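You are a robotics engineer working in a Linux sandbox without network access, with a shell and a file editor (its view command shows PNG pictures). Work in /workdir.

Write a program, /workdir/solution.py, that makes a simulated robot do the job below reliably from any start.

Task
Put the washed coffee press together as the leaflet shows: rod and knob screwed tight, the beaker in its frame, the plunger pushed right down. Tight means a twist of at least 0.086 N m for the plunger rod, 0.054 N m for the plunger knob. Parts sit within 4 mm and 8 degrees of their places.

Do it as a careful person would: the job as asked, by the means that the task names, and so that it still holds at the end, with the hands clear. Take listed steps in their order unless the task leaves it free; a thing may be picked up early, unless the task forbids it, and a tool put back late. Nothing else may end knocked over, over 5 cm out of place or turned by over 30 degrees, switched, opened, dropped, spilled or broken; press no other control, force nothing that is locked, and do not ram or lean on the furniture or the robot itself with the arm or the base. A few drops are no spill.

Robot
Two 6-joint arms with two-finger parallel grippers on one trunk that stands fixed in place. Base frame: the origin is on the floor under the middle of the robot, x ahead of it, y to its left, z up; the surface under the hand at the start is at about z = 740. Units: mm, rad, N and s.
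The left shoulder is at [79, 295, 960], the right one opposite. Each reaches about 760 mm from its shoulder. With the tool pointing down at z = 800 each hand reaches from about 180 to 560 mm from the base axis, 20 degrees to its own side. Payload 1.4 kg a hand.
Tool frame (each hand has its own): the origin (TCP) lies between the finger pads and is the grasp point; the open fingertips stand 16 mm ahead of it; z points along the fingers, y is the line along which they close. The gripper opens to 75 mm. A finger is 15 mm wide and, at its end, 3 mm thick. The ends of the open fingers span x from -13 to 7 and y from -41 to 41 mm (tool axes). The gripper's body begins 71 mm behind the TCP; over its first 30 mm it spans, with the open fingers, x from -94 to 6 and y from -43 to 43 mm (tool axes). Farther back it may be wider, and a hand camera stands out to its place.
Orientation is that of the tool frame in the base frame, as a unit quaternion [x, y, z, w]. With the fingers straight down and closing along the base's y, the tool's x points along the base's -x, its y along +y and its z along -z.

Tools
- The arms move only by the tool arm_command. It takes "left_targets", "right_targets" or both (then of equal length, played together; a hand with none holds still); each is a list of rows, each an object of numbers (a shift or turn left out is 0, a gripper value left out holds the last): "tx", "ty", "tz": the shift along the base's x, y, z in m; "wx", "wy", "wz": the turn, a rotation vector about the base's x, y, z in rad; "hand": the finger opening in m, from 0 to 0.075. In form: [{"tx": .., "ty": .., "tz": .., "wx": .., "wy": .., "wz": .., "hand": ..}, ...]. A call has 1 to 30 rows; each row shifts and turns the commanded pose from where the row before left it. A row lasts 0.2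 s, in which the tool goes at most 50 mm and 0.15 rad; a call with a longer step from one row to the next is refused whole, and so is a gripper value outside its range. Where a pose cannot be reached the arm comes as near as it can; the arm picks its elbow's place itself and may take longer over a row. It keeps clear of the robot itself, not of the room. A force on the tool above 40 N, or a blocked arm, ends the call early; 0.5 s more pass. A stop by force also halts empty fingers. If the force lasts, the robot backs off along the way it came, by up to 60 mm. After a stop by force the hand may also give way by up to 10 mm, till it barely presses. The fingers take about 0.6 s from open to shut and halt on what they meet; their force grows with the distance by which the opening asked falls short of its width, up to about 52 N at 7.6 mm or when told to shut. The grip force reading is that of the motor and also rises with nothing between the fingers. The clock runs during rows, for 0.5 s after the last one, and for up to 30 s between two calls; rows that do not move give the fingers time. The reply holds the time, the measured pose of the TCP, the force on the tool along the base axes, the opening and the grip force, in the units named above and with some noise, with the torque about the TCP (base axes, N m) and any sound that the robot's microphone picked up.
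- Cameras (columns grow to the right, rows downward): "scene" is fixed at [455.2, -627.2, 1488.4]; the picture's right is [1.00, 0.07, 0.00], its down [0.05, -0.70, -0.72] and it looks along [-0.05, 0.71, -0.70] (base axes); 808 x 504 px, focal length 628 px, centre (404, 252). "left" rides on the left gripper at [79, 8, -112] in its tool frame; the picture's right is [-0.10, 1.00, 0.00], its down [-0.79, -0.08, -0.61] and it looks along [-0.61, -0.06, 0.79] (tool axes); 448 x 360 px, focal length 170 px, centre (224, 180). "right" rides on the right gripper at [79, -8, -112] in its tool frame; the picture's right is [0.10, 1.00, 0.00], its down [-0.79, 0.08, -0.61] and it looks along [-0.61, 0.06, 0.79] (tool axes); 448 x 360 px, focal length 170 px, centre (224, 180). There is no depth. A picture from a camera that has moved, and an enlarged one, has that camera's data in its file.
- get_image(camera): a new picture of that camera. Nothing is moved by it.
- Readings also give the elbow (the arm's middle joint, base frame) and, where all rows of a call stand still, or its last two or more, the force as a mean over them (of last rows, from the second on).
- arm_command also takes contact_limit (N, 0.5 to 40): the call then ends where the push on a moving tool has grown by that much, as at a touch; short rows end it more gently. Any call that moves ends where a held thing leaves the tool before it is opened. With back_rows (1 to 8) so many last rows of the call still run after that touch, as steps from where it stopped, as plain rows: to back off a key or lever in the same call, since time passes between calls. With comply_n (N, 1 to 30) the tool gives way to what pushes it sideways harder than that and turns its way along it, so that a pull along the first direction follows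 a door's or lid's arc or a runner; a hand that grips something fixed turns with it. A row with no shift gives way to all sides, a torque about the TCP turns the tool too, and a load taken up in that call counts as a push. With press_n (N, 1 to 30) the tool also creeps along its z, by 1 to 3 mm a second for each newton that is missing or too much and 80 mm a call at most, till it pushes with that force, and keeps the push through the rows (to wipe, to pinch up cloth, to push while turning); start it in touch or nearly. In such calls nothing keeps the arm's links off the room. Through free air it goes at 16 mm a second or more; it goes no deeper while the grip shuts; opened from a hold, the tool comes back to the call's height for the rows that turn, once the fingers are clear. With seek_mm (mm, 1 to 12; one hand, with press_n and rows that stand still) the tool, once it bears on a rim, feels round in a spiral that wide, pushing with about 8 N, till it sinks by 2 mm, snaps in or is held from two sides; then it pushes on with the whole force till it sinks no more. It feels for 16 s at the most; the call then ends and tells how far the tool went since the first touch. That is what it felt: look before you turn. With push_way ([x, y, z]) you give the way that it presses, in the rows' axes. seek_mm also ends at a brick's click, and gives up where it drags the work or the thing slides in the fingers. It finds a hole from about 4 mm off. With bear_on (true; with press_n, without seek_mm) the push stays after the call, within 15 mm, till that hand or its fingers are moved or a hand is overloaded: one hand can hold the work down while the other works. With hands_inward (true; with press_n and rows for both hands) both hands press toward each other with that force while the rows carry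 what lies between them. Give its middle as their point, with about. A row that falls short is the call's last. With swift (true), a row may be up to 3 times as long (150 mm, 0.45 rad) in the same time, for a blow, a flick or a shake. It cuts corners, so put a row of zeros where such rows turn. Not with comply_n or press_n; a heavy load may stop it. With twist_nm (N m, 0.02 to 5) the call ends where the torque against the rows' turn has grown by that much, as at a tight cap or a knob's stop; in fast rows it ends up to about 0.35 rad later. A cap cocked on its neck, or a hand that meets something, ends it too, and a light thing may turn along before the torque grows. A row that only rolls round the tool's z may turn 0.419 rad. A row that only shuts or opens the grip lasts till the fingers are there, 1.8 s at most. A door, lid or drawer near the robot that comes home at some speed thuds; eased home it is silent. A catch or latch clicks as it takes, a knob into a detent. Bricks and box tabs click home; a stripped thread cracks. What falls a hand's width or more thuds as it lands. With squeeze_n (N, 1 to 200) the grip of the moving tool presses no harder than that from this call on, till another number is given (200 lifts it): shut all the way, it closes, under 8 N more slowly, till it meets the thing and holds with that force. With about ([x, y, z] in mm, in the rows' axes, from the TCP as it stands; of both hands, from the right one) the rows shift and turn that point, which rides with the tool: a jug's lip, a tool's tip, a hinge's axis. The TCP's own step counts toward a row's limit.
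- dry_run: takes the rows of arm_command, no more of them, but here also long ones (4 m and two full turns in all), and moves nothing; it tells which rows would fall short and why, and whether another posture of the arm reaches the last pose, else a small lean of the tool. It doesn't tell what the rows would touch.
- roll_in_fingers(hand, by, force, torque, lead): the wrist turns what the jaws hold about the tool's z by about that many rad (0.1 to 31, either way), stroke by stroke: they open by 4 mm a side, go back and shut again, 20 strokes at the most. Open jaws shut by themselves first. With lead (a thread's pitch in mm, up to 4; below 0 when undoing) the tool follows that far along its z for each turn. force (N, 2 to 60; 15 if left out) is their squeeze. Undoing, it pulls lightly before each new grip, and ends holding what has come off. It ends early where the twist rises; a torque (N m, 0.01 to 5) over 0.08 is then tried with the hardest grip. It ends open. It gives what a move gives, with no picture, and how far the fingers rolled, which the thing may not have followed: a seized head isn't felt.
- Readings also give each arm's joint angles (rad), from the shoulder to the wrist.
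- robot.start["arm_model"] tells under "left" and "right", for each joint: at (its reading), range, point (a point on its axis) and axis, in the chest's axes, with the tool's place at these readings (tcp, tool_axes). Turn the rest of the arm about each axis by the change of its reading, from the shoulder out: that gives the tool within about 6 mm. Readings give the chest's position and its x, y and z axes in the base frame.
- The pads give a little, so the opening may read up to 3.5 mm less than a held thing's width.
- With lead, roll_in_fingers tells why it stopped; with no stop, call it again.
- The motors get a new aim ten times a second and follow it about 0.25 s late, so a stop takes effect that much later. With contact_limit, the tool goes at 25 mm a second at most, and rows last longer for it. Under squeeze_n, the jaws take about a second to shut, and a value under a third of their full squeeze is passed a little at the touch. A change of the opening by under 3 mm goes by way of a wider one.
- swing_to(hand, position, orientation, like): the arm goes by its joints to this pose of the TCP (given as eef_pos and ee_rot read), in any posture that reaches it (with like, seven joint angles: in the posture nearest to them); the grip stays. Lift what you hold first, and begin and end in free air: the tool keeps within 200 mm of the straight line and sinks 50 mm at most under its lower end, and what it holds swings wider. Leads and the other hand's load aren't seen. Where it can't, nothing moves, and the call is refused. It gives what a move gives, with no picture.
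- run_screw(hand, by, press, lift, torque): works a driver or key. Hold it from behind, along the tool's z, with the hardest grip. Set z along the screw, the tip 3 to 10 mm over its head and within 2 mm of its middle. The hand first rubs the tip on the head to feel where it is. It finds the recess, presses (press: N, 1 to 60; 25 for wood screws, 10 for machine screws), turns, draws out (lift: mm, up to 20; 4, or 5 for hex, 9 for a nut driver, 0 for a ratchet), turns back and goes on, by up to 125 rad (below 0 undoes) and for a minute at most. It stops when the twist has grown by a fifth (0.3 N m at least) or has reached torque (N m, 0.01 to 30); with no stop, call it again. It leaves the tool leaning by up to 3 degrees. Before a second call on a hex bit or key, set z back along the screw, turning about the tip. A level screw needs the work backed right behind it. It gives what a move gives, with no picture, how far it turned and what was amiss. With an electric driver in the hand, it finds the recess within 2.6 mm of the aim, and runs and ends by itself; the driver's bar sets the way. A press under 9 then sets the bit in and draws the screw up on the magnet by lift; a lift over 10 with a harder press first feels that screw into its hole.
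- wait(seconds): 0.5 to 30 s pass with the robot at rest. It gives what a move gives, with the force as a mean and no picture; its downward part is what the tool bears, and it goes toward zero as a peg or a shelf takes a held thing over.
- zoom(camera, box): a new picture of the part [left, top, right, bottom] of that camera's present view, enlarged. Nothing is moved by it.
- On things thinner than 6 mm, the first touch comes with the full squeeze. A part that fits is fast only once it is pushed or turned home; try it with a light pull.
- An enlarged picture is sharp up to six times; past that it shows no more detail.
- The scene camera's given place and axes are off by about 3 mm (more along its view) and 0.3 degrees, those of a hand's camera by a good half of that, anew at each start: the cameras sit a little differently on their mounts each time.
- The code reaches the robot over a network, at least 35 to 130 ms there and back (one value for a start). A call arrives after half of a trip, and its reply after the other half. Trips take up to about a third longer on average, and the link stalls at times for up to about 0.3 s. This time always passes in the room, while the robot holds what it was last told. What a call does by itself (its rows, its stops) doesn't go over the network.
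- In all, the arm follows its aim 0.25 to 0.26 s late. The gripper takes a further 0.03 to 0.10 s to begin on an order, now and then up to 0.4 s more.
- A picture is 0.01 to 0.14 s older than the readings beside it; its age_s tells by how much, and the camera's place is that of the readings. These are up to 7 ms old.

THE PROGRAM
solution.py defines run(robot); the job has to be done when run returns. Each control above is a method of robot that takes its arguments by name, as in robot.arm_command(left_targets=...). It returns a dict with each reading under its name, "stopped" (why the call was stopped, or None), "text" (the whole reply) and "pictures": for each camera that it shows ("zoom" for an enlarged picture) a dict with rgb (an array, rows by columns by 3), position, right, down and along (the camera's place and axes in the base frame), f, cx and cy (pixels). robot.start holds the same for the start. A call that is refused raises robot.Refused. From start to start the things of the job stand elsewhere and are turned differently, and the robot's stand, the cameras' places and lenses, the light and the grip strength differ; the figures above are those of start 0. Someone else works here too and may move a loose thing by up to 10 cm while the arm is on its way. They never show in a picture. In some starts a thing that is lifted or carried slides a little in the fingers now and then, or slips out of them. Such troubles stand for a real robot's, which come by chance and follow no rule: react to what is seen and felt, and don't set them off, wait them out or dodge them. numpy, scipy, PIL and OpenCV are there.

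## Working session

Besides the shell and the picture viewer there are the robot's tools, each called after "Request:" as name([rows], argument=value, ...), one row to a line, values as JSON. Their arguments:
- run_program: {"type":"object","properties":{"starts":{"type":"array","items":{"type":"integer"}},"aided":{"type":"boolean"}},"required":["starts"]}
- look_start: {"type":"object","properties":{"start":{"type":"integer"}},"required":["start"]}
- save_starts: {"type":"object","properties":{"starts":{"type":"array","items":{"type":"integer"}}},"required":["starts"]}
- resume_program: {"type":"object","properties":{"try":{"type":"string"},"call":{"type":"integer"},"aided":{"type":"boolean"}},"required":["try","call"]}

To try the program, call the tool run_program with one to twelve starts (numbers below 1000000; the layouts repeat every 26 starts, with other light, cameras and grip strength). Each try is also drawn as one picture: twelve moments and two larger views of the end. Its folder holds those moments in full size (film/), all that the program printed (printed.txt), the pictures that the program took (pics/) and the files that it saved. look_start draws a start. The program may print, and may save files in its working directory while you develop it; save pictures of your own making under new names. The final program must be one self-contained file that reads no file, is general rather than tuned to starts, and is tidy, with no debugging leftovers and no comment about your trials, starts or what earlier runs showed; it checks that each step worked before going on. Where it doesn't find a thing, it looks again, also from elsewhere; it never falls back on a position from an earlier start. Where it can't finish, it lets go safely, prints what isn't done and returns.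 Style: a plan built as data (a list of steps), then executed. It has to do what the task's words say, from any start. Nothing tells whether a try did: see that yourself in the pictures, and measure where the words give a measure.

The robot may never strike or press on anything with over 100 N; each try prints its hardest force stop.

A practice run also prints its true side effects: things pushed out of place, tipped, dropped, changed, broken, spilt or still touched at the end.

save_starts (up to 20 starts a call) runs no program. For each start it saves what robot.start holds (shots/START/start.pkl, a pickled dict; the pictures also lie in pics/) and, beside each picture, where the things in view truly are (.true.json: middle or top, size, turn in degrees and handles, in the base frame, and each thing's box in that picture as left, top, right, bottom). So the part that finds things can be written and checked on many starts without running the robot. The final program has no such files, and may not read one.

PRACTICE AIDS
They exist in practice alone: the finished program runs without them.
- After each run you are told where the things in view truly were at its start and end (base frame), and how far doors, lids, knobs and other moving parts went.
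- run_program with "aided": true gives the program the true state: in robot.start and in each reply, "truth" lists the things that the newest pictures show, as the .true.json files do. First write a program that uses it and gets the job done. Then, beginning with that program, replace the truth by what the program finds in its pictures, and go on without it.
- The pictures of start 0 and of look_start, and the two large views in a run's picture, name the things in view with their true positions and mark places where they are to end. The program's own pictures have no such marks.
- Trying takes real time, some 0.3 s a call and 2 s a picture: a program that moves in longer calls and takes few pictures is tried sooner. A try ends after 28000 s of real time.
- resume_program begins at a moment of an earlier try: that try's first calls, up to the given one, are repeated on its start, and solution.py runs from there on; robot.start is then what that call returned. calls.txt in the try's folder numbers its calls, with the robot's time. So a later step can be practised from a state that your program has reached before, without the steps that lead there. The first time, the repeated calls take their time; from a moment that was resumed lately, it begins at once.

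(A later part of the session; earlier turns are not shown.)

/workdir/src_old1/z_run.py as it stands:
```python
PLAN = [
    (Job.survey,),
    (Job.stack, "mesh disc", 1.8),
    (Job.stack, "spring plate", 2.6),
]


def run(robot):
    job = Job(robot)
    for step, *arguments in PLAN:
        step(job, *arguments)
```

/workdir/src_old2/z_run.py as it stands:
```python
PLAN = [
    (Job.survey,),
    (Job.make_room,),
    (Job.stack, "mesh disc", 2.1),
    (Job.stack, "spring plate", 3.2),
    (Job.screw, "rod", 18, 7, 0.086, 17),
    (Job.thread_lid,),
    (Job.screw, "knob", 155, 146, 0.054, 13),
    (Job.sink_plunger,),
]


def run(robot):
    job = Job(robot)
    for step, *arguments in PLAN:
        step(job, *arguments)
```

```bash
cd /workdir; cat src/c_vision.py src/d_belief.py
```

```text
# ---------------------------------------------------------------- reading pictures

Fit = namedtuple("Fit", "pose covariance quality points weights")


def warmth(rgb):
    """Red over blue: high on wood, low on steel, and the same in shadow."""
    smooth = cv2.GaussianBlur(rgb.astype(np.float32), (0, 0), 0.8) + 8
    return np.log(smooth[..., 0] / smooth[..., 2])


def wood_tone(rgb):
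    """Warmth and brightness of the table's wood in a camera's picture."""
    values = warmth(rgb)
    wood = (values > 0.3) & (values < 0.9)
    if wood.mean() < 0.01:
        return 0.55, 120.0
    tone = np.percentile(values[wood], 70)
    return tone, np.median(rgb.mean(2)[wood & (abs(values - tone) < 0.06)])


def grain(image):
    """The cosine and sine of twice the direction across the edges at each pixel; small where there is no edge."""
    dx, dy = cv2.Sobel(image, -1, 1, 0) / 8, cv2.Sobel(image, -1, 0, 1) / 8
    xx, yy, xy = (cv2.GaussianBlur(p.sum(2), (0, 0), 0.8) for p in (dx * dx, dy * dy, dx * dy))
    return np.array([xx - yy, 2 * xy]) / (xx + yy + 0.035 ** 2)


class View:
    """A picture, and the pose from which it is believed to be taken."""

    def __init__(self, picture, pose, tone):
        wood, light = tone
        self.pose, self.focal = pose, picture["f"]
        self.centre = np.array([picture["cx"], picture["cy"]]) - 0.5
        self.rgb = picture["rgb"]
        smooth = cv2.GaussianBlur(self.rgb.astype(np.float32), (0, 0), 0.6)
        bright, cool = smooth.mean(2) / light, wood - warmth(self.rgb)
        self.grey = np.clip((cool - 0.08) / 0.3, 0, 1)
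        self.dark = np.clip((0.62 - bright) / 0.2, 0, 1)
        self.colour = np.dstack([bright, 2 * (smooth[..., 0] - np.exp(wood - 0.5) * smooth[..., 2]) / light])
        self.rough = np.dstack([0.3 * np.minimum(bright, 1.2), np.clip(cool / 0.5, 0, 1)])
        self.inside = np.ones(bright.shape)

    @property
    def eye(self):
        return self.pose[:3, 3]

    def project(self, points):
        local = (np.asarray(points, float) - self.eye) @ self.pose[:3, :3]
        return self.centre + self.focal * local[..., :2] / np.maximum(local[..., 2:], 1)

    @staticmethod
    def sample(image, pixels):
        pixels = pixels.astype(np.float32)
        return cv2.remap(image.astype(np.float32), pixels[..., 0], pixels[..., 1], cv2.INTER_LINEAR)

    def likeness(self, shape, foot, xs, ys):
        """How well an upright shape's marks match, for each place on a grid."""
        step, result = xs[1] - xs[0], 1.0
        for height, inner, outer, look, poor, good in shape.marks:
            pixels = self.project(np.stack(np.broadcast_arrays(xs[None], ys[:, None], foot + height), -1))
            inside = self.sample(self.inside, pixels)
            span = np.arange(-int(outer / step) - 2, int(outer / step) + 3) * step
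            radius, angle = np.hypot(span, span[:, None]), np.arctan2(span[:, None], span)
            ring = np.clip(1 + np.minimum(radius - inner, outer - radius) / step, 0, 1)

            def mean(image, weight=1.0):
                kernel = (ring * weight / ring.sum()).astype(np.float32)
                return cv2.filter2D(image, -1, kernel, borderType=cv2.BORDER_CONSTANT)

            if look == "rim":
                cosine, sine = grain(self.sample(self.colour, pixels)) * cv2.erode(inside, np.ones((5, 5)))
                share = mean(cosine, np.cos(2 * angle)) + mean(sine, np.sin(2 * angle))
            else:
                mask = self.sample(self.grey if look in ("grey", "wood") else self.dark, pixels)
                share = mean((1 - mask if look in ("wood", "lit") else mask) * inside)
            share = (share / np.maximum(mean(inside), 0.75) - poor) / (good - poor)
            result = result * np.clip(np.minimum(share, 0.9 + 0.1 * share), 0, None)
        return result ** (1 / len(shape.marks))

    def candidates(self, shape, foot, low, high, count):
        """The best places, with their likeness, for an upright shape within a rectangle."""
        step, pad = 1.5, 34
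        xs, ys = (np.arange(a - pad * step, b + pad * step, step) for a, b in zip(low, high))
        score = cv2.GaussianBlur(self.likeness(shape, foot, xs, ys).astype(np.float32), (0, 0), 0.7)
        score, xs, ys = score[pad:-pad, pad:-pad], xs[pad:-pad], ys[pad:-pad]
        for _ in range(count):
            row, column = np.unravel_index(score.argmax(), score.shape)
            if score[row, column] < 0.45:
                return
            yield float(score[row, column]), np.array([xs[column], ys[row], foot])
            score[np.hypot(xs - xs[column], ys[:, None] - ys[row]) < 20] = 0

    def outline(self, stack, pose, hidden):
        """Points and directions, in its own frame, along the edges that a stack of shapes turns to the eye."""
        eye, points, tangents, solids = apply(inv(pose), self.eye), [], [], []

        def circle(centre, radius, u=X, v=Y):
            angle = np.linspace(0, 2 * np.pi, int(14 + 2.4 * radius), endpoint=False)[:, None]
            points.append(centre + radius * (np.cos(angle) * u + np.sin(angle) * v))
            tangents.append(np.cos(angle) * v - np.sin(angle) * u)

        for shape, foot in stack:
            solids += [(a, b, foot + low, foot + high) for a, b, low, high in shape.solids]
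            for radius, height in shape.rings:
                circle(Z * (foot + height), radius)
            for (radius, low, high), side in product(shape.walls, (1, -1)):
                angle = np.arctan2(eye[1], eye[0]) + side * np.arccos(min(1, radius / np.hypot(*eye[:2])))
                heights = foot + np.linspace(low, high, int(4 + (high - low) / 2.5))[:, None]
                points.append([radius * np.cos(angle), radius * np.sin(angle), 0] + heights * Z)
                tangents.append(0 * heights + Z)
            if shape.ball:
                radius, centre = shape.ball[0], Z * (foot + shape.ball[1])
                ray = eye - centre
                sine, across = radius / norm(ray), unit(np.cross(ray, [0.01, 0, 1]))
                for u in (across, np.cross(unit(ray), across)):
                    circle(centre + ray * sine ** 2, radius * np.sqrt(1 - sine ** 2), u, np.cross(unit(ray), u))
            if shape.holes:
                count, pitch, radius, height = shape.holes
                angles = np.linspace(0, 2 * np.pi, 96, endpoint=False)
                tracks = apply(pose, [np.c_[out * np.cos(angles), out * np.sin(angles), 0 * angles + foot + height]
                                      for out in pitch + radius * np.array([0, -1.4, 1.3])])
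                middle, inner, outer = self.sample(self.colour, self.project(tracks))
                odd = np.minimum(norm(middle - inner, axis=1), norm(middle - outer, axis=1))
                phase = np.angle(np.exp(1j * count * angles) @ (odd * ~hidden(tracks[0], self.eye)))
                for angle in (phase + 2 * np.pi * np.arange(count)) / count:
                    circle(np.array([pitch * np.cos(angle), pitch * np.sin(angle), foot + height]), radius)
        points, tangents = np.vstack(points), np.vstack(tangents)
        free = ~hidden_by_solids(solids, points, eye, -0.1)
        return points[free], tangents[free]

    def shifts(self, stack, pose, deviation, hidden, count):
        """The shifts across the view, of about that deviation, that best lay a stack's outline on edges."""
        points, tangents = self.outline(stack, pose, hidden)
        points, tangents = apply(pose, points), tangents @ pose[:3, :3].T
        seen = ~hidden(points, self.eye)
        if seen.sum() < 12:
            return
        points, tangents = points[seen], tangents[seen]
        step = np.median((points - self.eye) @ self.pose[:3, 2]) / self.focal
        scale = min(1, 1.3 * step)
        image = grain(cv2.resize(self.colour, None, fx=scale, fy=scale, interpolation=cv2.INTER_AREA))
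        along = unit(self.project(points + 0.1 * tangents) - self.project(points)) @ [1j, 1]
        reach = int(np.clip(3 * deviation, 4, 30) * scale / step)
        grid = np.mgrid[-reach:reach + 1, -reach:reach + 1].reshape(2, -1).T
        pixels = (self.project(points) + 0.5) * scale - 0.5 + grid[:, None]
        score = self.sample(image[0], pixels) @ (along ** 2).real - self.sample(image[1], pixels) @ (along ** 2).imag
        grid = grid * step / scale
        score = score / len(points) - 0.01 * (norm(grid, axis=1) / deviation) ** 2
        for _ in range(count):
            best = grid[score.argmax()]
            yield self.pose[:3, :2] @ best
            score[norm(grid - best, axis=1) < 2.5] = -np.inf

    def edges(self, points, tangents, reach, image):
        """For each outline point: its normal in the picture, the distance to the nearest edge, and a weight."""
        pixels = self.project(points)
        along = unit(self.project(points + 0.1 * tangents) - pixels)
        normal = along[:, ::-1] * [1, -1]
        step = max(0.5, reach / 4)
        offsets = np.arange(-12, 13) * step
        line = pixels[:, None] + offsets[:, None] * normal[:, None]
        profile = sum(self.sample(image, line + k * along[:, None]) for k in (-1.2, 0, 1.2)) / 3
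        slope = norm(profile[:, 2:] - profile[:, :-2], axis=2)
        usual = max(0.04, 0.4 * np.percentile(slope.max(1), 70))
        before, here, after = slope[:, :-2], slope[:, 1:-1], slope[:, 2:]
        distance = offsets[2:-2] + step / 2 * (before - after) / np.minimum(before - 2 * here + after, -1e-9)
        peak = (here > before) & (here >= after)
        weight = peak * here ** 2 / (here ** 2 + usual ** 2) * np.exp(-0.5 * np.minimum(abs(distance) / reach, 9) ** 2)
        best = np.arange(len(points)), weight.argmax(1)
        return normal, np.where(peak[best], distance[best], 0), weight[best]

    def fit(self, stack, start, spread, reach, hidden):
        """Moves a stack's pose, within the covariance spread, till its outline lies on the picture's edges.

        Edges are sought reach mm from the outline at first; hidden tells which points other things cover.
        """
        pose, prior = start, inv(spread)
        for index, span in enumerate(np.r_[reach, np.geomspace(reach, 0.2, int(4 + 2.5 * np.log(reach / 0.2))), 0.2]):
            if index % 3 == 0:
                local, directions = self.outline(stack, pose, hidden)
                pixels = self.project(apply(pose, local))
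                seen = ((pixels > 4) & (pixels < np.array(self.inside.shape[::-1]) - 5)).all(1)
                total = (len(local) + seen.sum()) / 2
                seen &= ~hidden(apply(pose, local), self.eye)
                local, directions = local[seen], directions[seen]
                if len(local) < max(12, 0.15 * total):
                    return None
            points = apply(pose, local)
            ahead = (points - self.eye) @ self.pose[:3, :3]
            width = max(0.7, span * self.focal / max(np.median(ahead[:, 2]), 1))
            normal, error, weight = self.edges(points, directions @ pose[:3, :3].T, width,
                                               self.rough if span > 1.5 else self.colour)
            gradient = np.c_[normal, -(normal * ahead[:, :2]).sum(1) / ahead[:, 2]] * self.focal / ahead[:, 2:]
            gradient = gradient @ self.pose[:3, :3].T
            jacobian = np.c_[gradient, np.cross(points - pose[:3, 3], gradient)] / width
            information = jacobian.T @ (jacobian * weight[:, None])
            pull = jacobian.T @ (weight * error / width)
            last, pose = pose, moved(pose, np.linalg.solve(information + prior, pull - prior @ difference(pose, start)))
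        covariance = inv(information / 4 + np.diag(1 / np.square([40, 40, 40, .5, .5, .5])))
        quality = weight.sum() / max(len(weight), 0.35 * total)
        return Fit(moved(last, covariance @ pull / 4), covariance, quality, points, weight)


# ---------------------------------------------------------------- what the robot believes

class Belief:
    """One Kalman filter over the errors of both arms and the poses of all things."""

    def __init__(self):
        self.mean, self.covariance = np.zeros(0), np.zeros((0, 0))

    def add(self, deviation, mean=0.0):
        index = slice(len(self.mean), len(self.mean) + len(deviation))
        self.mean = np.pad(self.mean, (0, len(deviation)))
        self.covariance = np.pad(self.covariance, (0, len(deviation)))
        self.reset(index, mean, deviation)
        return index

    def reset(self, index, mean, deviation, like=None):
        """Sets a block anew; like is the Jacobian of what it is derived from."""
        rows = np.zeros_like(self.covariance[index]) if like is None else like @ self.covariance
        self.mean[index], self.covariance[index], self.covariance[:, index] = mean, rows, rows.T
        self.covariance[index, index] = 0 if like is None else rows @ like.T
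        self.loosen(index, deviation)

    def loosen(self, index, deviation):
        self.covariance[index, index] += np.diag(np.square(deviation))

    def fade(self, index, keep, deviation):
        self.mean[index] *= keep
        self.covariance[index] *= keep
        self.covariance[:, index] *= keep
        self.loosen(index, np.sqrt(1 - keep ** 2) * np.asarray(deviation))

    def surprise(self, model, noise):
        """How many deviations a measurement lies from what is expected."""
        residual, jacobian = model()
        return np.sqrt(residual @ np.linalg.solve(jacobian @ self.covariance @ jacobian.T + noise, residual))

    def update(self, model, noise):
        """Takes in a measurement; model gives its residual and Jacobian at the present mean."""
        prior = self.mean
        for _ in range(3):
            residual, jacobian = model()
            gain = np.linalg.solve(jacobian @ self.covariance @ jacobian.T + noise, jacobian @ self.covariance).T
            self.mean = prior + gain @ (residual + jacobian @ (self.mean - prior))
        rest = np.eye(len(prior)) - gain @ jacobian
        self.covariance = rest @ self.covariance @ rest.T + gain @ noise @ gain.T


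def spread(across, up, lean):
    """Deviations of a pose."""
    return np.array([across, across, up, lean, lean, lean])


class Thing:
    """A part, or a stack of parts on one axis, that stands in the room or rides in a hand."""

    def __init__(self, belief, name):
        self.belief, self.name, self.shape = belief, name, SHAPES[name]
        self.parts = {name: 0.0}
        self.index, self.axes = belief.add(np.ones(6)), np.eye(3)
        self.holder, self.known, self.merit = None, False, 0.0
        self.rest, self.handle = self.shape.rest, None

    @property
    def stack(self):
        return [(SHAPES[name], foot) for name, foot in self.parts.items()]

    @property
    def face(self):
        """The widest shape, by which the thing is recognised, and the height of its foot."""
        return max(self.stack, key=lambda entry: entry[0].radius)

    @property
    def local(self):
        """The pose in the frame of the hand that holds it, else in the room."""
        state = self.belief.mean[self.index]
        return frame(state[:3], turn(state[3:]) @ self.axes)

    @property
    def pose(self):
        return self.holder.tool @ self.local if self.holder else self.local

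    @property
    def foot(self):
        return self.pose[:3, 3]

    @property
    def axis(self):
        return self.pose[:3, 2]

    @property
    def height(self):
        return max(foot + shape.height for shape, foot in self.stack)

    def point(self, height):
        return self.foot + self.axis * height

    def put(self, local, deviation, holder=None, like=None):
        self.axes, self.holder, self.known = local[:3, :3], holder, True
        self.belief.reset(self.index, np.r_[local[:3, 3], 0, 0, 0], deviation, like)

    def stand(self, place, deviation, guide=None):
        """Takes it to stand upright on its support, about at a place that is known from the thing guide."""
        like = guide and guide.jacobian() * spread(1, 0, 0)[:, None]
        self.put(frame([*place[:2], TABLE + self.rest]), spread(deviation, 0.2, 0.003), like=like)

    def mount(self, base, height, deviation):
        """Takes it to sit on the axis of a standing thing, about at a height."""
        self.put(base.pose @ frame(Z * height), deviation, like=base.jacobian())

    def jacobian(self):
        result = self.holder.jacobian(self.foot) if self.holder else np.zeros((6, len(self.belief.mean)))
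        result[:, self.index] = np.kron(np.eye(2), self.holder.tool[:3, :3] if self.holder else np.eye(3))
        return result

    def columns(self):
        """Upright cylinders (x, y, radius, top) that enclose it."""
        return [(*self.foot[:2], shape.radius, self.foot[2] + foot + shape.height) for shape, foot in self.stack]

    def handle_columns(self):
        """Upright cylinders that enclose the frame's handle, or every place where it may be."""
        ends = [(0, 84)] if self.handle is None else [(self.handle * out, 9) for out in (48, 60, 73)]
        return [(*(self.foot + offset)[:2], radius, self.foot[2] + 108) for offset, radius in ends if self.name == "frame"]

    def balls(self):
        """Balls (x, y, z, radius), in its own frame, that roughly cover it."""
        result = []
        for shape, foot in self.stack:
            rim = [] if shape.radius < 15 else np.arange(8) * np.pi / 4
            for height in np.linspace(0, shape.height, int(1.5 + shape.height / 25)):
                result.append((0, 0, foot + height, min(shape.radius, 8)))
                result += [(shape.radius * np.cos(a) * .85, shape.radius * np.sin(a) * .85, foot + height, 6) for a in rim]
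        return np.array(result)
```

```bash
cd /workdir; cat src/e_arm.py src/f_scene.py
```

```text
# ---------------------------------------------------------------- moving an arm

OPEN = 75.0
STIFFNESS = np.array([80, 80, 80, 10, 10, 10])
PLAY = np.array([2.5, 2, 2, 2.5, 2.5, 4]) / 1000
LINK_BALLS = ((1, 0, 0, 100, 45), (1, 0, 0, 180, 45), (1, 0, 0, 264, 55), (2, -60, 0, 60, 45), (2, -60, 0, 130, 36),
              (2, -60, 0, 190, 36), (2, -60, 0, 245, 38), (3, -65, 0, 73, 44), (4, 0, 0, 0, 38))
HAND_BALLS = ((-44, 0, -125, 35), (-15, 24, -86, 27), (-15, -24, -86, 27), (-72, 24, -86, 27), (-72, -24, -86, 27),
              (30, 0, -135, 14), (58, 0, -132, 14), (84, 0, -124, 25))
FINGER_BALLS = ((0, 2, 11, 6), (-4, 4, 0, 10), (-10, 7, -17, 15), (-13, 11, -38, 18), (-38, 11, -36, 18),
                (-14, 13, -56, 18), (-45, 13, -56, 18), (-74, 13, -56, 18))


class Arm:
    """One arm: where its tool truly is, and how to move it in spite of soft, sticking joints."""

    def __init__(self, robot, side, belief):
        self.robot, self.side, self.belief = robot, side, belief
        self.outward = 1 if side == "left" else -1
        self.base = np.array(robot.start["chest position"]) + [60, 300 * self.outward, 0.2]
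        self.home = solve(self.base, pointing([290, 300 * self.outward, 1030], 0, 0.35))
        self.offset = belief.add(np.full(6, 0.03))
        self.gain = belief.add(np.full(6, 0.015))
        self.sag = belief.add([1e-5, 0.002, 0.002, 0.008, 0.008, 1e-5], [0, 0.001, 0.001, 0.008, 0.008, 0])
        self.play = belief.add(PLAY)
        self.mount = belief.add(spread(1.8, 1.8, 0.003))
        self.drag = np.array([[8, 17, 15, 19, 19, 16], [-7, -17, -23, -20, -18, -16]]) / 1000
        self.kick = np.array([[14, 27, 22, 21, 20, 20], [14, 32, 28, 21, 20, 20]]) / 1000
        self.held, self.angles = None, None
        self.take(robot.start)
        self.aim = self.angles
        picture = robot.start["pictures"][side]
        self.lens = inv(Posture(self.base, self.angles).tool) @ camera_pose(picture)
        self.focal, self.size = picture["f"], np.array(picture["rgb"].shape[1::-1])
        self.tone = wood_tone(picture["rgb"])

    def take(self, reply):
        """Takes the readings of a reply; the tool's position refines the rounded joint angles."""
        angles = np.delete(reply[self.side + "_joint angles"], 2) - [0, 0, 0, 0, np.pi / 2, 0]
        angles = angles * np.where([1, 0, 0, 0, 1, 1], -self.outward, 1)
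        posture = Posture(self.base, angles)
        jacobian = posture.jacobian(posture.tool[:3, 3])[:3]
        miss = reply[self.side + "_eef_pos"] - posture.tool[:3, 3]
        self.note(angles + np.linalg.solve(jacobian.T @ jacobian + 300 ** 2 * np.eye(6), jacobian.T @ miss))
        self.opening, self.twist = reply[self.side + "_opening"], reply[self.side + "_moment"][2]
        self.support = reply[self.side + "_wrist_force"][2]

    def note(self, angles):
        if self.angles is not None:
            travel = abs(angles - self.angles).max()
            self.belief.fade(self.play, np.exp(-travel / 0.1 - 0.05 * min(1, travel / 0.005)), PLAY)
        self.angles, self.torque = angles, Posture(self.base, angles).weight()

    # ---- the true pose

    def terms(self, angles, torque):
        """The errors of the joint readings: each is a block of the belief times a factor."""
        return (self.offset, 1), (self.play, 1), (self.gain, angles - [0, .4, 1.6, .8, 0, 0]), (self.sag, torque)

    def error(self, angles, torque):
        return sum(self.belief.mean[index] * factor for index, factor in self.terms(angles, torque))

    @property
    def true_angles(self):
        return self.angles + self.error(self.angles, self.torque)

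    @property
    def posture(self):
        return Posture(self.base, self.true_angles)

    @property
    def tool(self):
        return self.posture.tool

    @property
    def eye(self):
        return self.tool @ moved(self.lens, self.belief.mean[self.mount])

    def jacobian(self, point, of_camera=False):
        """How a point on the hand, or one fixed to its camera, moves with the belief."""
        result, posture = np.zeros((6, len(self.belief.mean))), self.posture
        for index, factor in self.terms(self.angles, self.torque):
            result[:, index] = posture.jacobian(point) * factor
        if of_camera:
            axes = posture.tool[:3, :3]
            result[:, self.mount] = np.block([[axes, np.cross(axes.T, point - self.eye[:3, 3]).T], [0 * axes, axes]])
        return result

    def reading_for(self, true_angles):
        angles = true_angles - self.error(self.angles, self.torque)
        for _ in range(2):
            angles = true_angles - self.error(angles, Posture(self.base, angles).weight())
        return angles

    def solve(self, tool, margin=0.0):
        """True joint angles for a tool pose, or None where the joints cannot give it."""
        angles = solve(self.base, tool)
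        if angles is None:
            return None
        reading = angles - self.belief.mean[self.offset]
        return angles if np.all((reading > LOWEST + margin) & (reading < HIGHEST - margin)) else None

    def balls(self, true_angles, opening):
        """Balls (x, y, z, radius) that cover the links and the hand, and others that cover the fingers."""
        posture = Posture(self.base, true_angles)
        links = [(*apply(posture.frames[link], centre), radius) for link, *centre, radius in LINK_BALLS]
        hand, fingers = np.array(HAND_BALLS, float), np.array(FINGER_BALLS) + [0, opening / 2, 0, 0]
        fingers = np.vstack([fingers, fingers * [1, -1, 1, 1]])
        for balls in (hand, fingers):
            balls[:, :3] = apply(posture.tool, balls[:, :3])
        return np.vstack([links, hand]), fingers, posture.tool

    # ---- commands

    def command(self, rows, **options):
        reply = self.robot.arm_command(**{self.side + "_targets": rows}, **options)
        self.take(reply)
        if reply["stopped"]:
            self.aim = self.angles
            raise Trouble(f"the {self.side} arm {reply['stopped']}")

    def send(self, aims, swift=False):
        """Leads the motors through joint aims, a row or more for each."""
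        rows, last = [], Posture(self.base, self.aim).tool
        for aim in aims:
            whole = difference(Posture(self.base, aim).tool, last)
            count = int(max(norm(whole[:3]) / 45, norm(whole[3:]) / 0.14) / (3 if swift else 1)) + 1
            for between in np.linspace(self.aim, aim, count + 1)[1:]:
                pose = Posture(self.base, between).tool
                step = difference(pose, last) / [1000, 1000, 1000, 1, 1, 1]
                rows.append(dict(zip(("tx", "ty", "tz", "wx", "wy", "wz"), step.tolist())))
                last = pose
            self.aim = aim
        for first in range(0, len(rows), 30):
            self.command(rows[first:first + 30], swift=swift)

    def grip(self, opening, force=200):
        """Sets the fingers and waits for them."""
        self.command([{"hand": opening / 1000}] + [{"tx": 0.0}] * (0 if opening else 2), squeeze_n=force)

    def bearing(self, angles, push=0.0):
        """How far the aims must lie from the joints to bear the load and to push down with a force."""
        posture = Posture(self.base, angles)
        weight = 9.81 * sum(shape.mass for shape, _ in self.held.stack) if self.held else 0
        return posture.jacobian(posture.tool[:3, 3])[2] * (weight - push) / 1000 / STIFFNESS

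    def rest(self, push=0.0):
        """Aims that leave the joints where they are."""
        return self.angles + self.drag.mean(0) + self.bearing(self.angles, push)

    def leads(self, path, push=0.0):
        """Aims for a path of true joint angles; each leads its joint by the friction that it has shown."""
        aims, last, lead = [], self.angles, self.drag.mean(0)
        for angles, force in zip(map(self.reading_for, path), np.broadcast_to(push, len(path))):
            step, last = angles - last, angles
            lead = np.where(step > 2e-4, self.drag[0], np.where(step < -2e-4, self.drag[1], lead))
            aims.append(angles + lead + self.bearing(angles, force))
        return aims

    def follow(self, path, push=0.0, learn=True, swift=False):
        """Goes through true joint angles, comes to rest at the last, and learns from what it fell short."""
        aims, end, run = self.leads(path, push), self.reading_for(path[-1]), np.zeros(6)
        for step in np.diff([self.true_angles, *path], axis=0):
            run = np.where(run * step < 0, 0, run) + step
        self.send(aims + [aims[-1]] * 2 + [end + self.drag.mean(0) + self.bearing(end, np.max(push))], swift)
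        if learn:
            miss = np.clip(end - self.angles, -0.02, 0.02) * (abs(run) > 0.015)
            self.drag += miss * (0.15 + 0.3 * np.array([run > 0, run < 0]))

    def line(self, start, goal, pace=12.0):
        """True joint angles along the straight line between two tool poses, or None out of reach."""
        step = difference(goal, start)
        count = int(max(norm(step[:3]) / pace, norm(step[3:]) / 0.1)) + 2
        path = [self.solve(moved(start, step * share), -0.06) for share in np.linspace(0, 1, count + 1)[1:]]
        return None if any(angles is None for angles in path) else path

    def swing(self, tool, centre):
        """How far to the left of the way from the shoulder to centre a tool pose heads."""
        return (heading(tool) - np.arctan2(*(centre - self.base)[1::-1]) + np.pi) % (2 * np.pi) - np.pi

    def swung(self, tool, centre, swing):
        """A tool pose turned to a swing, about the upright through centre."""
        return spun(tool, centre, Z * (swing - self.swing(tool, centre)))

    def arc(self, tool, centre, *swings, pace=0.22):
        """True joint angles that take a tool pose from the present swing through others, as far as they reach."""
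        ends = [self.swing(self.tool, centre), *swings]
        path = [self.solve(self.swung(tool, centre, swing), -0.06) for first, last in zip(ends, ends[1:])
                for swing in np.linspace(first, last, int(abs(last - first) / pace) + 3)[1:]]
        return [angles for angles in path if angles is not None] or [self.true_angles]

    def glide(self, goal, pace=12.0, **options):
        path = self.line(self.tool, goal, pace)
        if path is None:
            raise Trouble(f"the {self.side} arm cannot reach its goal")
        self.follow(path, **options)

    def anchor(self):
        """Gives the aims anew as a pose, since rows only ever shift them."""
        self.aim = self.rest()
        pose = Posture(self.base, self.aim).tool
        self.take(self.robot.swing_to(hand=self.side, position=pose[:3, 3].tolist(),
                                      orientation=Rotation.from_matrix(pose[:3, :3]).as_quat().tolist()))

    def nudge(self, step):
        """Turns joints by a few mrad with one short pulse, and learns how hard they stick."""
        before, way = self.angles, np.sign(step) * (abs(step) > 3e-4)
        index = (way < 0).astype(int), np.arange(6)
        size = np.minimum(abs(step), 0.012)
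        self.send([self.rest() + way * (self.kick[index] + size / 0.35), self.rest()])
        short = size - (self.angles - before) * way
        self.kick[index] += abs(way) * np.clip(1.5 * short, -0.005, 0.004)

    def trim(self, point, goal, free, tolerance):
        """Brings a point of the hand onto the line through goal along free, chiefly with the wrist."""
        local, across = apply(inv(self.tool), point), np.eye(3) - np.outer(free, free) / (free @ free)
        for _ in range(6):
            point = apply(self.tool, local)
            miss = across @ (goal - point)
            if norm(miss) < tolerance:
                return
            ease = np.array([0, 0, .08, 1, 1, 0])
            jacobian = across @ self.posture.jacobian(point)[:3] * ease
            self.nudge(ease * np.linalg.solve(jacobian.T @ jacobian + np.eye(6), jacobian.T @ miss))

    def reach(self, goal, tolerance=1.5):
        """Glides to a tool pose and works off what the joints fell short."""
        for _ in range(4):
            self.glide(goal)
            miss = goal[:3, 3] - self.tool[:3, 3]
            if abs(miss @ goal[:3, 2]) < tolerance and norm(miss) < 5:
                break
        if norm(miss) > 10:
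            raise Trouble(f"the {self.side} arm falls short of its goal")
        self.trim(self.tool[:3, 3], goal[:3, 3], goal[:3, 2], tolerance / 2)

    def wiggle(self, centre, push):
        """Twists the tool to and fro about the upright through centre while it pushes down."""
        now = self.swing(self.tool, centre)
        self.follow(self.arc(self.tool, centre, now + 0.3, now - 0.3, now, pace=0.11), push, learn=False)


# ---------------------------------------------------------------- keeping track of the things

TILES = ([20, 0, 244, 180], [204, 0, 428, 180])
HANDLE = ((48, 88), (56, 97), (66, 98), (73, 88), (75, 72), (75, 56))
REGION = np.array([[200, -480], [740, 480]])


class Scene:
    """Both arms, the things on the table, and the ways of looking at them."""

    def __init__(self, robot):
        self.robot, self.belief = robot, Belief()
        self.arms = [Arm(robot, side, self.belief) for side in ("left", "right")]
        self.things = {name: Thing(self.belief, name) for name in SHAPES}
        self.board = []

    def other(self, arm):
        return self.arms[arm is self.arms[0]]

    def standing(self, but=()):
        return [thing for thing in self.things.values() if thing.known and not thing.holder and thing not in but]

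    def snap(self, arm, box):
        picture = self.robot.zoom(camera=arm.side, box=[float(edge) for edge in box])["pictures"]["zoom"]
        return View(picture, arm.eye, arm.tone)

    def cover(self, thing):
        """A function that tells which points the hands or the other things hide from an eye."""
        hands = [(arm.opening, inv(arm.tool)) for arm in self.arms]
        others = [([(a, b, foot + low, foot + high) for shape, foot in other.stack for a, b, low, high in shape.solids],
                   inv(other.pose)) for other in self.things.values() if other.known and other is not thing]

        def hidden(points, eye):
            return np.any([hidden_by_hand(opening, apply(back, points), apply(back, eye)) for opening, back in hands]
                          + [hidden_by_solids(solids, apply(back, points), apply(back, eye), 0.4) for solids, back in others], 0)
        return hidden

    def doubt(self, arm, thing):
        """The covariance of a thing's pose against an arm's camera, and its deviation across the view."""
        jacobian = thing.jacobian() - arm.jacobian(thing.foot, of_camera=True)
        covariance = jacobian @ self.belief.covariance @ jacobian.T
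        middle = thing.point(thing.height / 2)
        ray = unit(middle - arm.eye[:3, 3])
        across = (np.eye(3) - np.outer(ray, ray)) @ np.c_[np.eye(3), np.cross(np.eye(3), middle - thing.foot).T]
        return covariance, np.sqrt(np.linalg.eigvalsh(across @ covariance @ across.T).max())

    def accept(self, arm, eye, thing, fit, limit=4.5):
        """Takes a fit, made from the camera pose eye, into the belief unless it is too far from what is expected."""
        middle = np.average(fit.points, axis=0, weights=fit.weights)
        ray, lean = middle - eye[:3, 3], 0.006 + 0.8 / max(np.ptp(fit.points @ fit.pose[:3, 2]), 25)
        flaws = np.c_[0.008 * np.r_[ray, 0, 0, 0], np.eye(6, 3) * (0.08 + 0.0004 * norm(ray)),
                      lean * np.r_[np.cross(np.eye(3), fit.pose[:3, 3] - middle).T, np.eye(3)]]
        into = np.kron(np.eye(2), eye[:3, :3].T)
        noise, seen = into @ (fit.covariance + flaws @ flaws.T) @ into.T, inv(eye) @ fit.pose

        def model():
            jacobian = thing.jacobian() - arm.jacobian(thing.foot, of_camera=True)
            return difference(seen, inv(arm.eye) @ thing.pose), np.kron(np.eye(2), arm.eye[:3, :3].T) @ jacobian

        if self.belief.surprise(model, noise) > limit:
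            return False
        self.belief.update(model, noise)
        return True

    def track(self, arm, view, thing):
        """Measures a thing near the pose in which it is expected; tells whether it is there."""
        view.pose = arm.eye
        covariance, across = self.doubt(arm, thing)
        covariance = 4 * covariance + np.diag(spread(0.5, 0.5, 0.005) ** 2)
        hidden = self.cover(thing)
        fits = [view.fit(thing.stack, thing.pose, covariance, np.clip(2.5 * across, 0.8, 3), hidden)]
        if across > 1.5 or not fits[0] or fits[0].quality < 0.5:
            fits += [view.fit(thing.stack, frame(shift) @ thing.pose, covariance, 1.4, hidden)
                     for shift in view.shifts(thing.stack, thing.pose, across + 1, hidden, 2)]
        fit = max(filter(None, fits), key=lambda fit: fit.quality, default=None)
        enough = np.interp(across, [3, 8], [0.32, 0.5])
        return fit is not None and fit.quality > enough and self.accept(arm, view.pose, thing, fit)

    def search(self, view, thing, roam):
        """Likely poses of a standing thing in a view, within roam of its place, as (merit, fit)."""
        low, high = REGION
        if thing.known:
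            low, high = np.maximum(low, thing.foot[:2] - roam), np.minimum(high, thing.foot[:2] + roam)
        hidden = self.cover(thing)
        shape, rise = thing.face
        for likeness, place in view.candidates(shape, TABLE + thing.rest + rise, low, high, 3):
            place = place - Z * rise
            ray = place + Z * thing.height / 2 - view.eye
            fits = [view.fit(thing.stack, frame(place + ray * depth), np.diag(spread(20, 20, 0.03) ** 2), 3.5, hidden)
                    for depth in (0, -0.06, 0.06)]
            fit = max(filter(None, fits), key=lambda fit: fit.quality, default=None)
            if fit and fit.quality > 0.38:
                yield min(likeness, 1) * min(fit.quality / thing.shape.quality, 1.05), fit

    def spot(self, arm, view, things, roam=np.inf):
        """Searches a view for things, the best matches first, and gives those that it found.

        Each sighting adds to a thing's merit; a match elsewhere counts only if it has more merit than that.
        """
        view.pose, found = arm.eye, []
        finds = [(merit - 0.2 * (thing.name == "beaker"), merit, thing, fit)
                 for thing in things for merit, fit in self.search(view, thing, roam) if merit > 0.68]
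        for _, merit, thing, fit in sorted(finds, key=lambda find: -find[0]):
            place = apply(arm.eye @ inv(view.pose), fit.pose[:3, 3])
            rivals = [other for other in self.standing([thing])
                      if norm((other.foot - place)[:2]) < 0.8 * (other.shape.radius + thing.shape.radius)]
            if thing in found or any(other in found or other.merit > merit for other in rivals):
                continue
            if thing.known and self.accept(arm, view.pose, thing, fit):
                thing.merit += merit
            elif merit > thing.merit and self.adopt(arm, view.pose, thing, fit, place):
                thing.merit = merit
            else:
                continue
            found.append(thing)
            for other in rivals:
                other.known, other.merit = False, 0.0
        return found

    def adopt(self, arm, eye, thing, fit, place):
        """Takes a fit as a thing's new place, if the thing can stand there at the size that it shows."""
        before = self.belief.mean.copy(), self.belief.covariance.copy(), thing.axes, thing.known
        thing.stand(place, 60)
        if self.accept(arm, eye, thing, fit):
            return True
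        self.belief.mean, self.belief.covariance, thing.axes, thing.known = before
        return False

    def find_handle(self, view):
        """Finds which way the frame's black handle points, if the view shows it."""
        holder = self.things["frame"]
        angles = np.linspace(0, 2 * np.pi, 120, endpoint=False)
        headings = np.c_[np.cos(angles), np.sin(angles), 0 * angles]
        points = holder.foot + np.array([headings * out + Z * up for out, up in HANDLE]).transpose(1, 0, 2)
        seen = ~self.cover(holder)(points.reshape(-1, 3), view.eye).reshape(points.shape[:2])
        score = (view.sample(view.dark, view.project(points)) * seen).mean(1)
        score = (score + np.roll(score, 1) + np.roll(score, -1)) / 3
        if score.max() > 0.6:
            holder.handle = headings[score.argmax()]

    def window(self, arm, things, margin, near=None, span=45):
        """The part of an arm's picture that shows the things, or what of them is within span of the point near."""
        back, low, high = inv(arm.eye), [], []
        for thing in things:
            balls = thing.balls()
            if near is not None:
                distance = norm(apply(thing.pose, balls[:, :3]) - near, axis=1)
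                balls = balls[distance < max(span, distance.min() + 28)]
            local = apply(back @ thing.pose, balls[:, :3])
            depth = np.maximum(local[:, 2:], 20)
            pixels = arm.size / 2 + arm.focal * local[:, :2] / depth
            room = arm.focal * (balls[:, 3:] + margin + 2 * self.doubt(arm, thing)[1]) / depth * 1.2
            low.append((pixels - room).min(0))
            high.append((pixels + room).max(0))
        low, high = np.clip(np.min(low, 0), 0, arm.size), np.clip(np.max(high, 0), 0, arm.size)
        half = arm.size / 2 * np.clip(((high - low) / arm.size).max(), 1 / 6, 1)
        centre = np.clip((low + high) / 2, half, arm.size - half)
        return np.r_[centre - half, centre + half]

    def look(self, arm, *things, **part):
        """Measures things in one enlarged picture; tells for each whether it was seen."""
        view = self.snap(arm, self.window(arm, things, 3, **part))
        return [self.track(arm, view, thing) or
                (not thing.holder and self.doubt(arm, thing)[1] > 2 and bool(self.spot(arm, view, [thing], 25)))
                for thing in things]

    def orient(self, arm, target):
        """Lets a camera that is unsure of its pose measure the things round a target."""
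        if self.doubt(arm, target)[1] > 3:
            around = [thing for thing in self.standing() if norm(thing.foot - target.foot) < 170]
            view = self.snap(arm, self.window(arm, around, 0))
            for thing in sorted(around, key=lambda thing: -thing.shape.quality):
                self.track(arm, view, thing)
```

```bash
cd /workdir; cat src/g_plan.py src/z_run.py
```

```text
# ---------------------------------------------------------------- choosing poses and ways

def gap_to_columns(balls, columns):
    if not len(columns) or not len(balls):
        return np.inf
    out = norm(balls[:, None, :2] - columns[:, :2], axis=2) - columns[:, 2]
    up = balls[:, 2:3] - columns[:, 3]
    return (np.hypot(np.maximum(out, 0), np.maximum(up, 0)) + np.minimum(np.maximum(out, up), 0) - balls[:, 3:]).min()


def lifted(tool, height, back=0.0):
    """A tool pose raised, and drawn back against its heading."""
    return frame(Z * height - back * np.cross(tool[:3, 1], Z)) @ tool


class Planner(Scene):
    """Finds poses and ways that keep the arms clear of the things and of each other."""

    def gauge(self, arm, opening, touching=(), load=None, alone=False, sink=0.0):
        """A function that gives an arm's least clearance at true joint angles.

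        The fingers and the load (a thing and its pose in the hand) may meet the things in touching, and then
        the table and the board too. With alone, the other arm is taken to be out of the way; with sink, to be
        about to come down that far.
        """
        others = [column for thing in self.standing(touching) for column in thing.columns()]
        near = [column for thing in touching if not thing.holder for column in thing.columns()]
        handles = [column for thing in self.standing() for column in thing.handle_columns()]
        loose = others + ([] if touching else self.board)
        for_links, for_fingers = np.array(others + near + handles + self.board), np.array(loose + handles)
        for_load = np.array(loose + [column for thing in self.standing(touching) for column in thing.handle_columns()])
        other = self.other(arm)
        facing = np.vstack(other.balls(other.home if alone else other.true_angles, other.opening)[:2])
        if other.held and not alone:
            facing = np.vstack([facing, np.c_[apply(other.held.pose, other.held.balls()[:, :3]), other.held.balls()[:, 3]]])
        if sink:
            facing = np.vstack([facing, facing - [0, 0, sink, 0]])
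        carried = np.c_[apply(load[1], load[0].balls()[:, :3]), load[0].balls()[:, 3]] if load else np.zeros((0, 4))

        def gap(angles):
            links, fingers, tool = arm.balls(angles, opening)
            cargo = np.c_[apply(tool, carried[:, :3]), carried[:, 3]]
            both = np.vstack([links, fingers, cargo])
            low = links if touching else both
            trunk = np.maximum(both[6:, 0] - 110, both[6:, 2] - 1030) - both[6:, 3]
            apart = norm(both[:, None, :3] - facing[:, :3], axis=2) - both[:, 3:] - facing[:, 3]
            return min(gap_to_columns(links, for_links), gap_to_columns(fingers, for_fingers), gap_to_columns(cargo, for_load),
                       (low[:, 2] - low[:, 3]).min() - TABLE, trunk.min(), apart.min() - 10)
        return gap

    @staticmethod
    def strain(angles):
        """How awkward joint angles are."""
        return (0.3 * angles[5] ** 2 + angles[4] ** 2 + 2 * max(0, 1.1 - angles[2]) ** 2
                + 4 * max(0, abs(angles[3]) - 1.15) ** 2)

    def stance(self, arm, tool, centre, gap, shifts):
        """The best turn of a tool pose about the upright through centre, as (cost, pose); no pose if none fits.

        The pose must also fit when it is lifted and drawn back by each of the shifts.
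        """
        best = np.inf, None
        for swing in np.linspace(-1.5, 1.5, 21):
            pose = arm.swung(tool, centre, swing)
            path = [arm.solve(lifted(pose, *shift), 0.05) for shift in [(0, 0), *shifts]]
            if any(angles is None for angles in path) or max(map(self.strain, path)) > best[0]:
                continue
            room = min(map(gap, path))
            cost = max(map(self.strain, path)) + 12 / max(room, 1)
            if room > 3 and cost < best[0]:
                best = cost, pose
        return best

    @staticmethod
    def sweep(arm, tool, centre, gap, swing):
        """The swings, leftmost and rightmost, to which a tool pose can turn from a swing and keep clear."""
        ends = []
        for step in (0.2, -0.2):
            end = swing
            while abs(end + step) < 1.65:
                angles = arm.solve(arm.swung(tool, centre, end + step), 0.06)
                if angles is None or angles[2] < 0.8 or gap(angles) < 8:
                    break
                end += step
            ends.append(end)
        return ends

    @staticmethod
    def raised(arm, pose, height):
        """The pose lifted to a height, and drawn towards the shoulder as far as it must be to be reached."""
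        pose = lifted(pose, max(0, height - pose[2, 3]))
        inward = unit((arm.base - pose[:3, 3]) * [1, 1, 0])
        for shift in range(0, 200, 10):
            for lean in (0, 0.15, 0.3):
                nearer = moved(pose, np.r_[inward * shift, np.cross(Z, inward) * lean * (shift > 0)])
                if arm.solve(nearer, 0.03) is not None:
                    return nearer
        return pose

    @staticmethod
    def exits(arm, angles, gap):
        """The three roomiest short ways, as true joint angles, that lead out of a tight place."""
        found, height = [], Posture(arm.base, angles).tool[2, 3]
        for step in product((-.5, -.25, 0, .25, .5), *[(-.2, 0, .2)] * 3, [0], [0]):
            way = np.linspace(angles, angles + step, 9)
            if np.all((way[-1] > LOWEST) & (way[-1] < HIGHEST)) and Posture(arm.base, way[-1]).tool[2, 3] > height - 30:
                rooms = np.array([gap(between) for between in way])
                if rooms.min() > min(rooms[0], 8) - 3:
                    found.append((min(rooms[1:].min(), 20) + min(rooms[-1], 60) / 3 - 5 * norm(step), list(way)))
        return [way for _, way in sorted(found, key=lambda option: -option[0])[:3]]

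    def bridge(self, arm, first, last, gap):
        """True joint angles that lead up, across and down from the first to the last, or None."""
        ends = [Posture(arm.base, angles).tool for angles in (first, last)]
        floor, best = min(gap(first), gap(last), 15) - 4, (8, None)
        for height in (0, 860, 910, 960, 1010, 1060, 1110):
            up, down = (arm.line(pose, self.raised(arm, pose, height), 25) for pose in ends)
            if up is None or down is None:
                continue
            count = int(max(abs(down[-1] - up[-1]) / [.06, .06, .07, .1, .1, .12])) + 2
            across = list(np.linspace(up[-1], down[-1], count + 1)[1:])
            room = min(map(gap, across))
            if room > best[0] and min(map(gap, up + down)) > floor:
                best = room, up + across + down[-2::-1]
                if room > 35:
                    break
        return best[1]

    def route(self, arm, goal):
        """True joint angles that lead clear of everything to a tool pose, or None."""
        gap = self.gauge(arm, arm.opening, load=arm.held and (arm.held, arm.held.local))
        end = arm.solve(goal, -0.06)
        if end is None:
            return None

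        def ends():
            yield [arm.true_angles], [end]
            outs, backs = ([[angles], *self.exits(arm, angles, gap)] for angles in (arm.true_angles, end))
            yield from islice(product(outs, backs), 1, None)

        for out, back in ends():
            between = self.bridge(arm, out[-1], back[-1], gap)
            if between:
                return out[1:] + between + back[::-1]

    def travel(self, arm, goal):
        path = self.route(arm, goal)
        if path is None:
            self.retire(self.other(arm))
            path = self.route(arm, goal)
        if path is None:
            raise Trouble(f"no free way for the {arm.side} arm")
        arm.follow(path)
        arm.anchor()

    def retire(self, arm):
        """Takes an arm back to its own side."""
        if abs(arm.true_angles - arm.home).max() > 0.15:
            path = self.route(arm, Posture(arm.base, arm.home).tool)
            if path is None:
                raise Trouble(f"no free way back for the {arm.side} arm")
            arm.follow(path)

    def lookout(self, arm, points, things, across=None, tilts=(0.55, 0.75, 0.95, 1.15, 1.3)):
        """A tool pose from which an arm's camera sees points on the things, if it can be at right angles to across."""
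        centre, other = points.mean(0), self.other(arm)
        gap, back = self.gauge(arm, arm.opening, sink=45), inv(other.tool)
        solids = [([x, y, 0], [(0, radius, 0, top)]) for thing in self.standing(things) for x, y, radius, top in
                  thing.columns() + thing.handle_columns()]
        radial, best = np.arctan2(*(centre - arm.base)[1::-1]), (np.inf, None)
        for swing, tilt, distance in product(np.linspace(-1.2, 1.2, 13), tilts, (200, 240, 290, 350)):
            axes = pointing(centre, radial + swing, tilt)[:3, :3]
            sight = axes @ unit(Z - 0.1 * X)
            eye = centre - sight * distance
            pose = frame(eye - axes @ arm.lens[:3, 3], axes)
            angles = arm.solve(pose, 0.05)
            if angles is None:
                continue
            cost = distance / 200 + 0.3 * self.strain(angles) + 4 * (tilt - 0.8) ** 2
            if across is not None:
                cost += 3 * (unit(sight[:2]) @ unit(across[:2])) ** 2
            if cost < best[0]:
                hidden = [hidden_by_hand(other.opening, apply(back, points), apply(back, eye))]
                hidden += [hidden_by_solids(solid, points - origin, eye - origin, 3) for origin, solid in solids]
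                room = gap(angles)
                cost += 4 * np.any(hidden, 0).mean() + 15 / max(room, 1)
                if room > 20 and cost < best[0]:
                    best = cost, pose
        if best[1] is None:
            raise Trouble(f"the {arm.side} camera finds no place to look from")
        return best[1]

    def free_place(self, thing):
        """A place among the parts, and so on the table, that is roomy and near both arms."""
        others = self.standing([thing])
        columns = np.array([column for other in others for column in other.columns() + other.handle_columns()] + self.board)
        hull = cv2.convexHull(np.float32([other.foot[:2] for other in self.standing()]))
        grid = [place for place in product(range(250, 600, 8), range(-300, 301, 8)) if cv2.pointPolygonTest(hull, place, True) > -25]
        places = np.array([thing.foot[:2], *grid])
        gaps = norm(places[:, None] - columns[:, :2], axis=2) - columns[:, 2]
        crowding = np.maximum(np.where(columns[:, 3] > TABLE + 50, 100, 60) - gaps, 0).max(1)
        reach = np.array([norm(places - arm.base[:2], axis=1) for arm in self.arms])
        cost = (crowding / 20) ** 2 + (np.maximum(reach.max(0) - 440, 0) / 30) ** 2 + 100 * (gaps.min(1) < 42)
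        cost[0] -= 0.7
        return np.r_[places[cost.argmin()], TABLE]


MESH = Fitting("mesh disc", "cross plate", mouth=18, seat=2.1, dip=6, tolerance=0.5)
SPRING = Fitting("spring plate", "cross plate", mouth=18, seat=3.2, dip=6, tolerance=0.5)
ROD = Fitting("rod", "cross plate", mouth=18, seat=7, dip=3, tolerance=0.45)
LID = Fitting("lid", "cross plate", mouth=155, seat=7, dip=10, tolerance=0.5, entry=20, slide=88, span=200)
KNOB = Fitting("knob", "cross plate", mouth=155, seat=146, dip=3, tolerance=0.45, span=70)
PLUNGER = Fitting("cross plate", "beaker", mouth=118.5, seat=3, dip=8, tolerance=0.7, slide=115)
BEAKER = Fitting("beaker", "frame", mouth=73, seat=5.5, dip=8, tolerance=0.6, slide=67)

PLAN = [
    ("find the parts", Job.survey),
    ("stand the cross plate within reach of both hands", Job.make_room),
    ("lay the mesh disc on the cross plate", Job.stack, MESH),
    ("lay the spring plate on the mesh disc", Job.stack, SPRING),
    ("set the rod on its thread", Job.start_thread, ROD),
    ("screw the rod tight", Job.tighten, ROD, 0.086, 17),
    ("slide the lid onto the rod", Job.stack, LID),
    ("set the knob on its thread", Job.start_thread, KNOB),
    ("screw the knob tight", Job.tighten, KNOB, 0.054, 13),
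    ("push the plunger right down in the beaker", Job.sink_plunger, PLUNGER, 10),
    ("stand the beaker in its frame", Job.frame_beaker, BEAKER, 4),
]


def run(robot):
    job = Job(robot)
    for _, step, *arguments in PLAN:
        step(job, *arguments)
```

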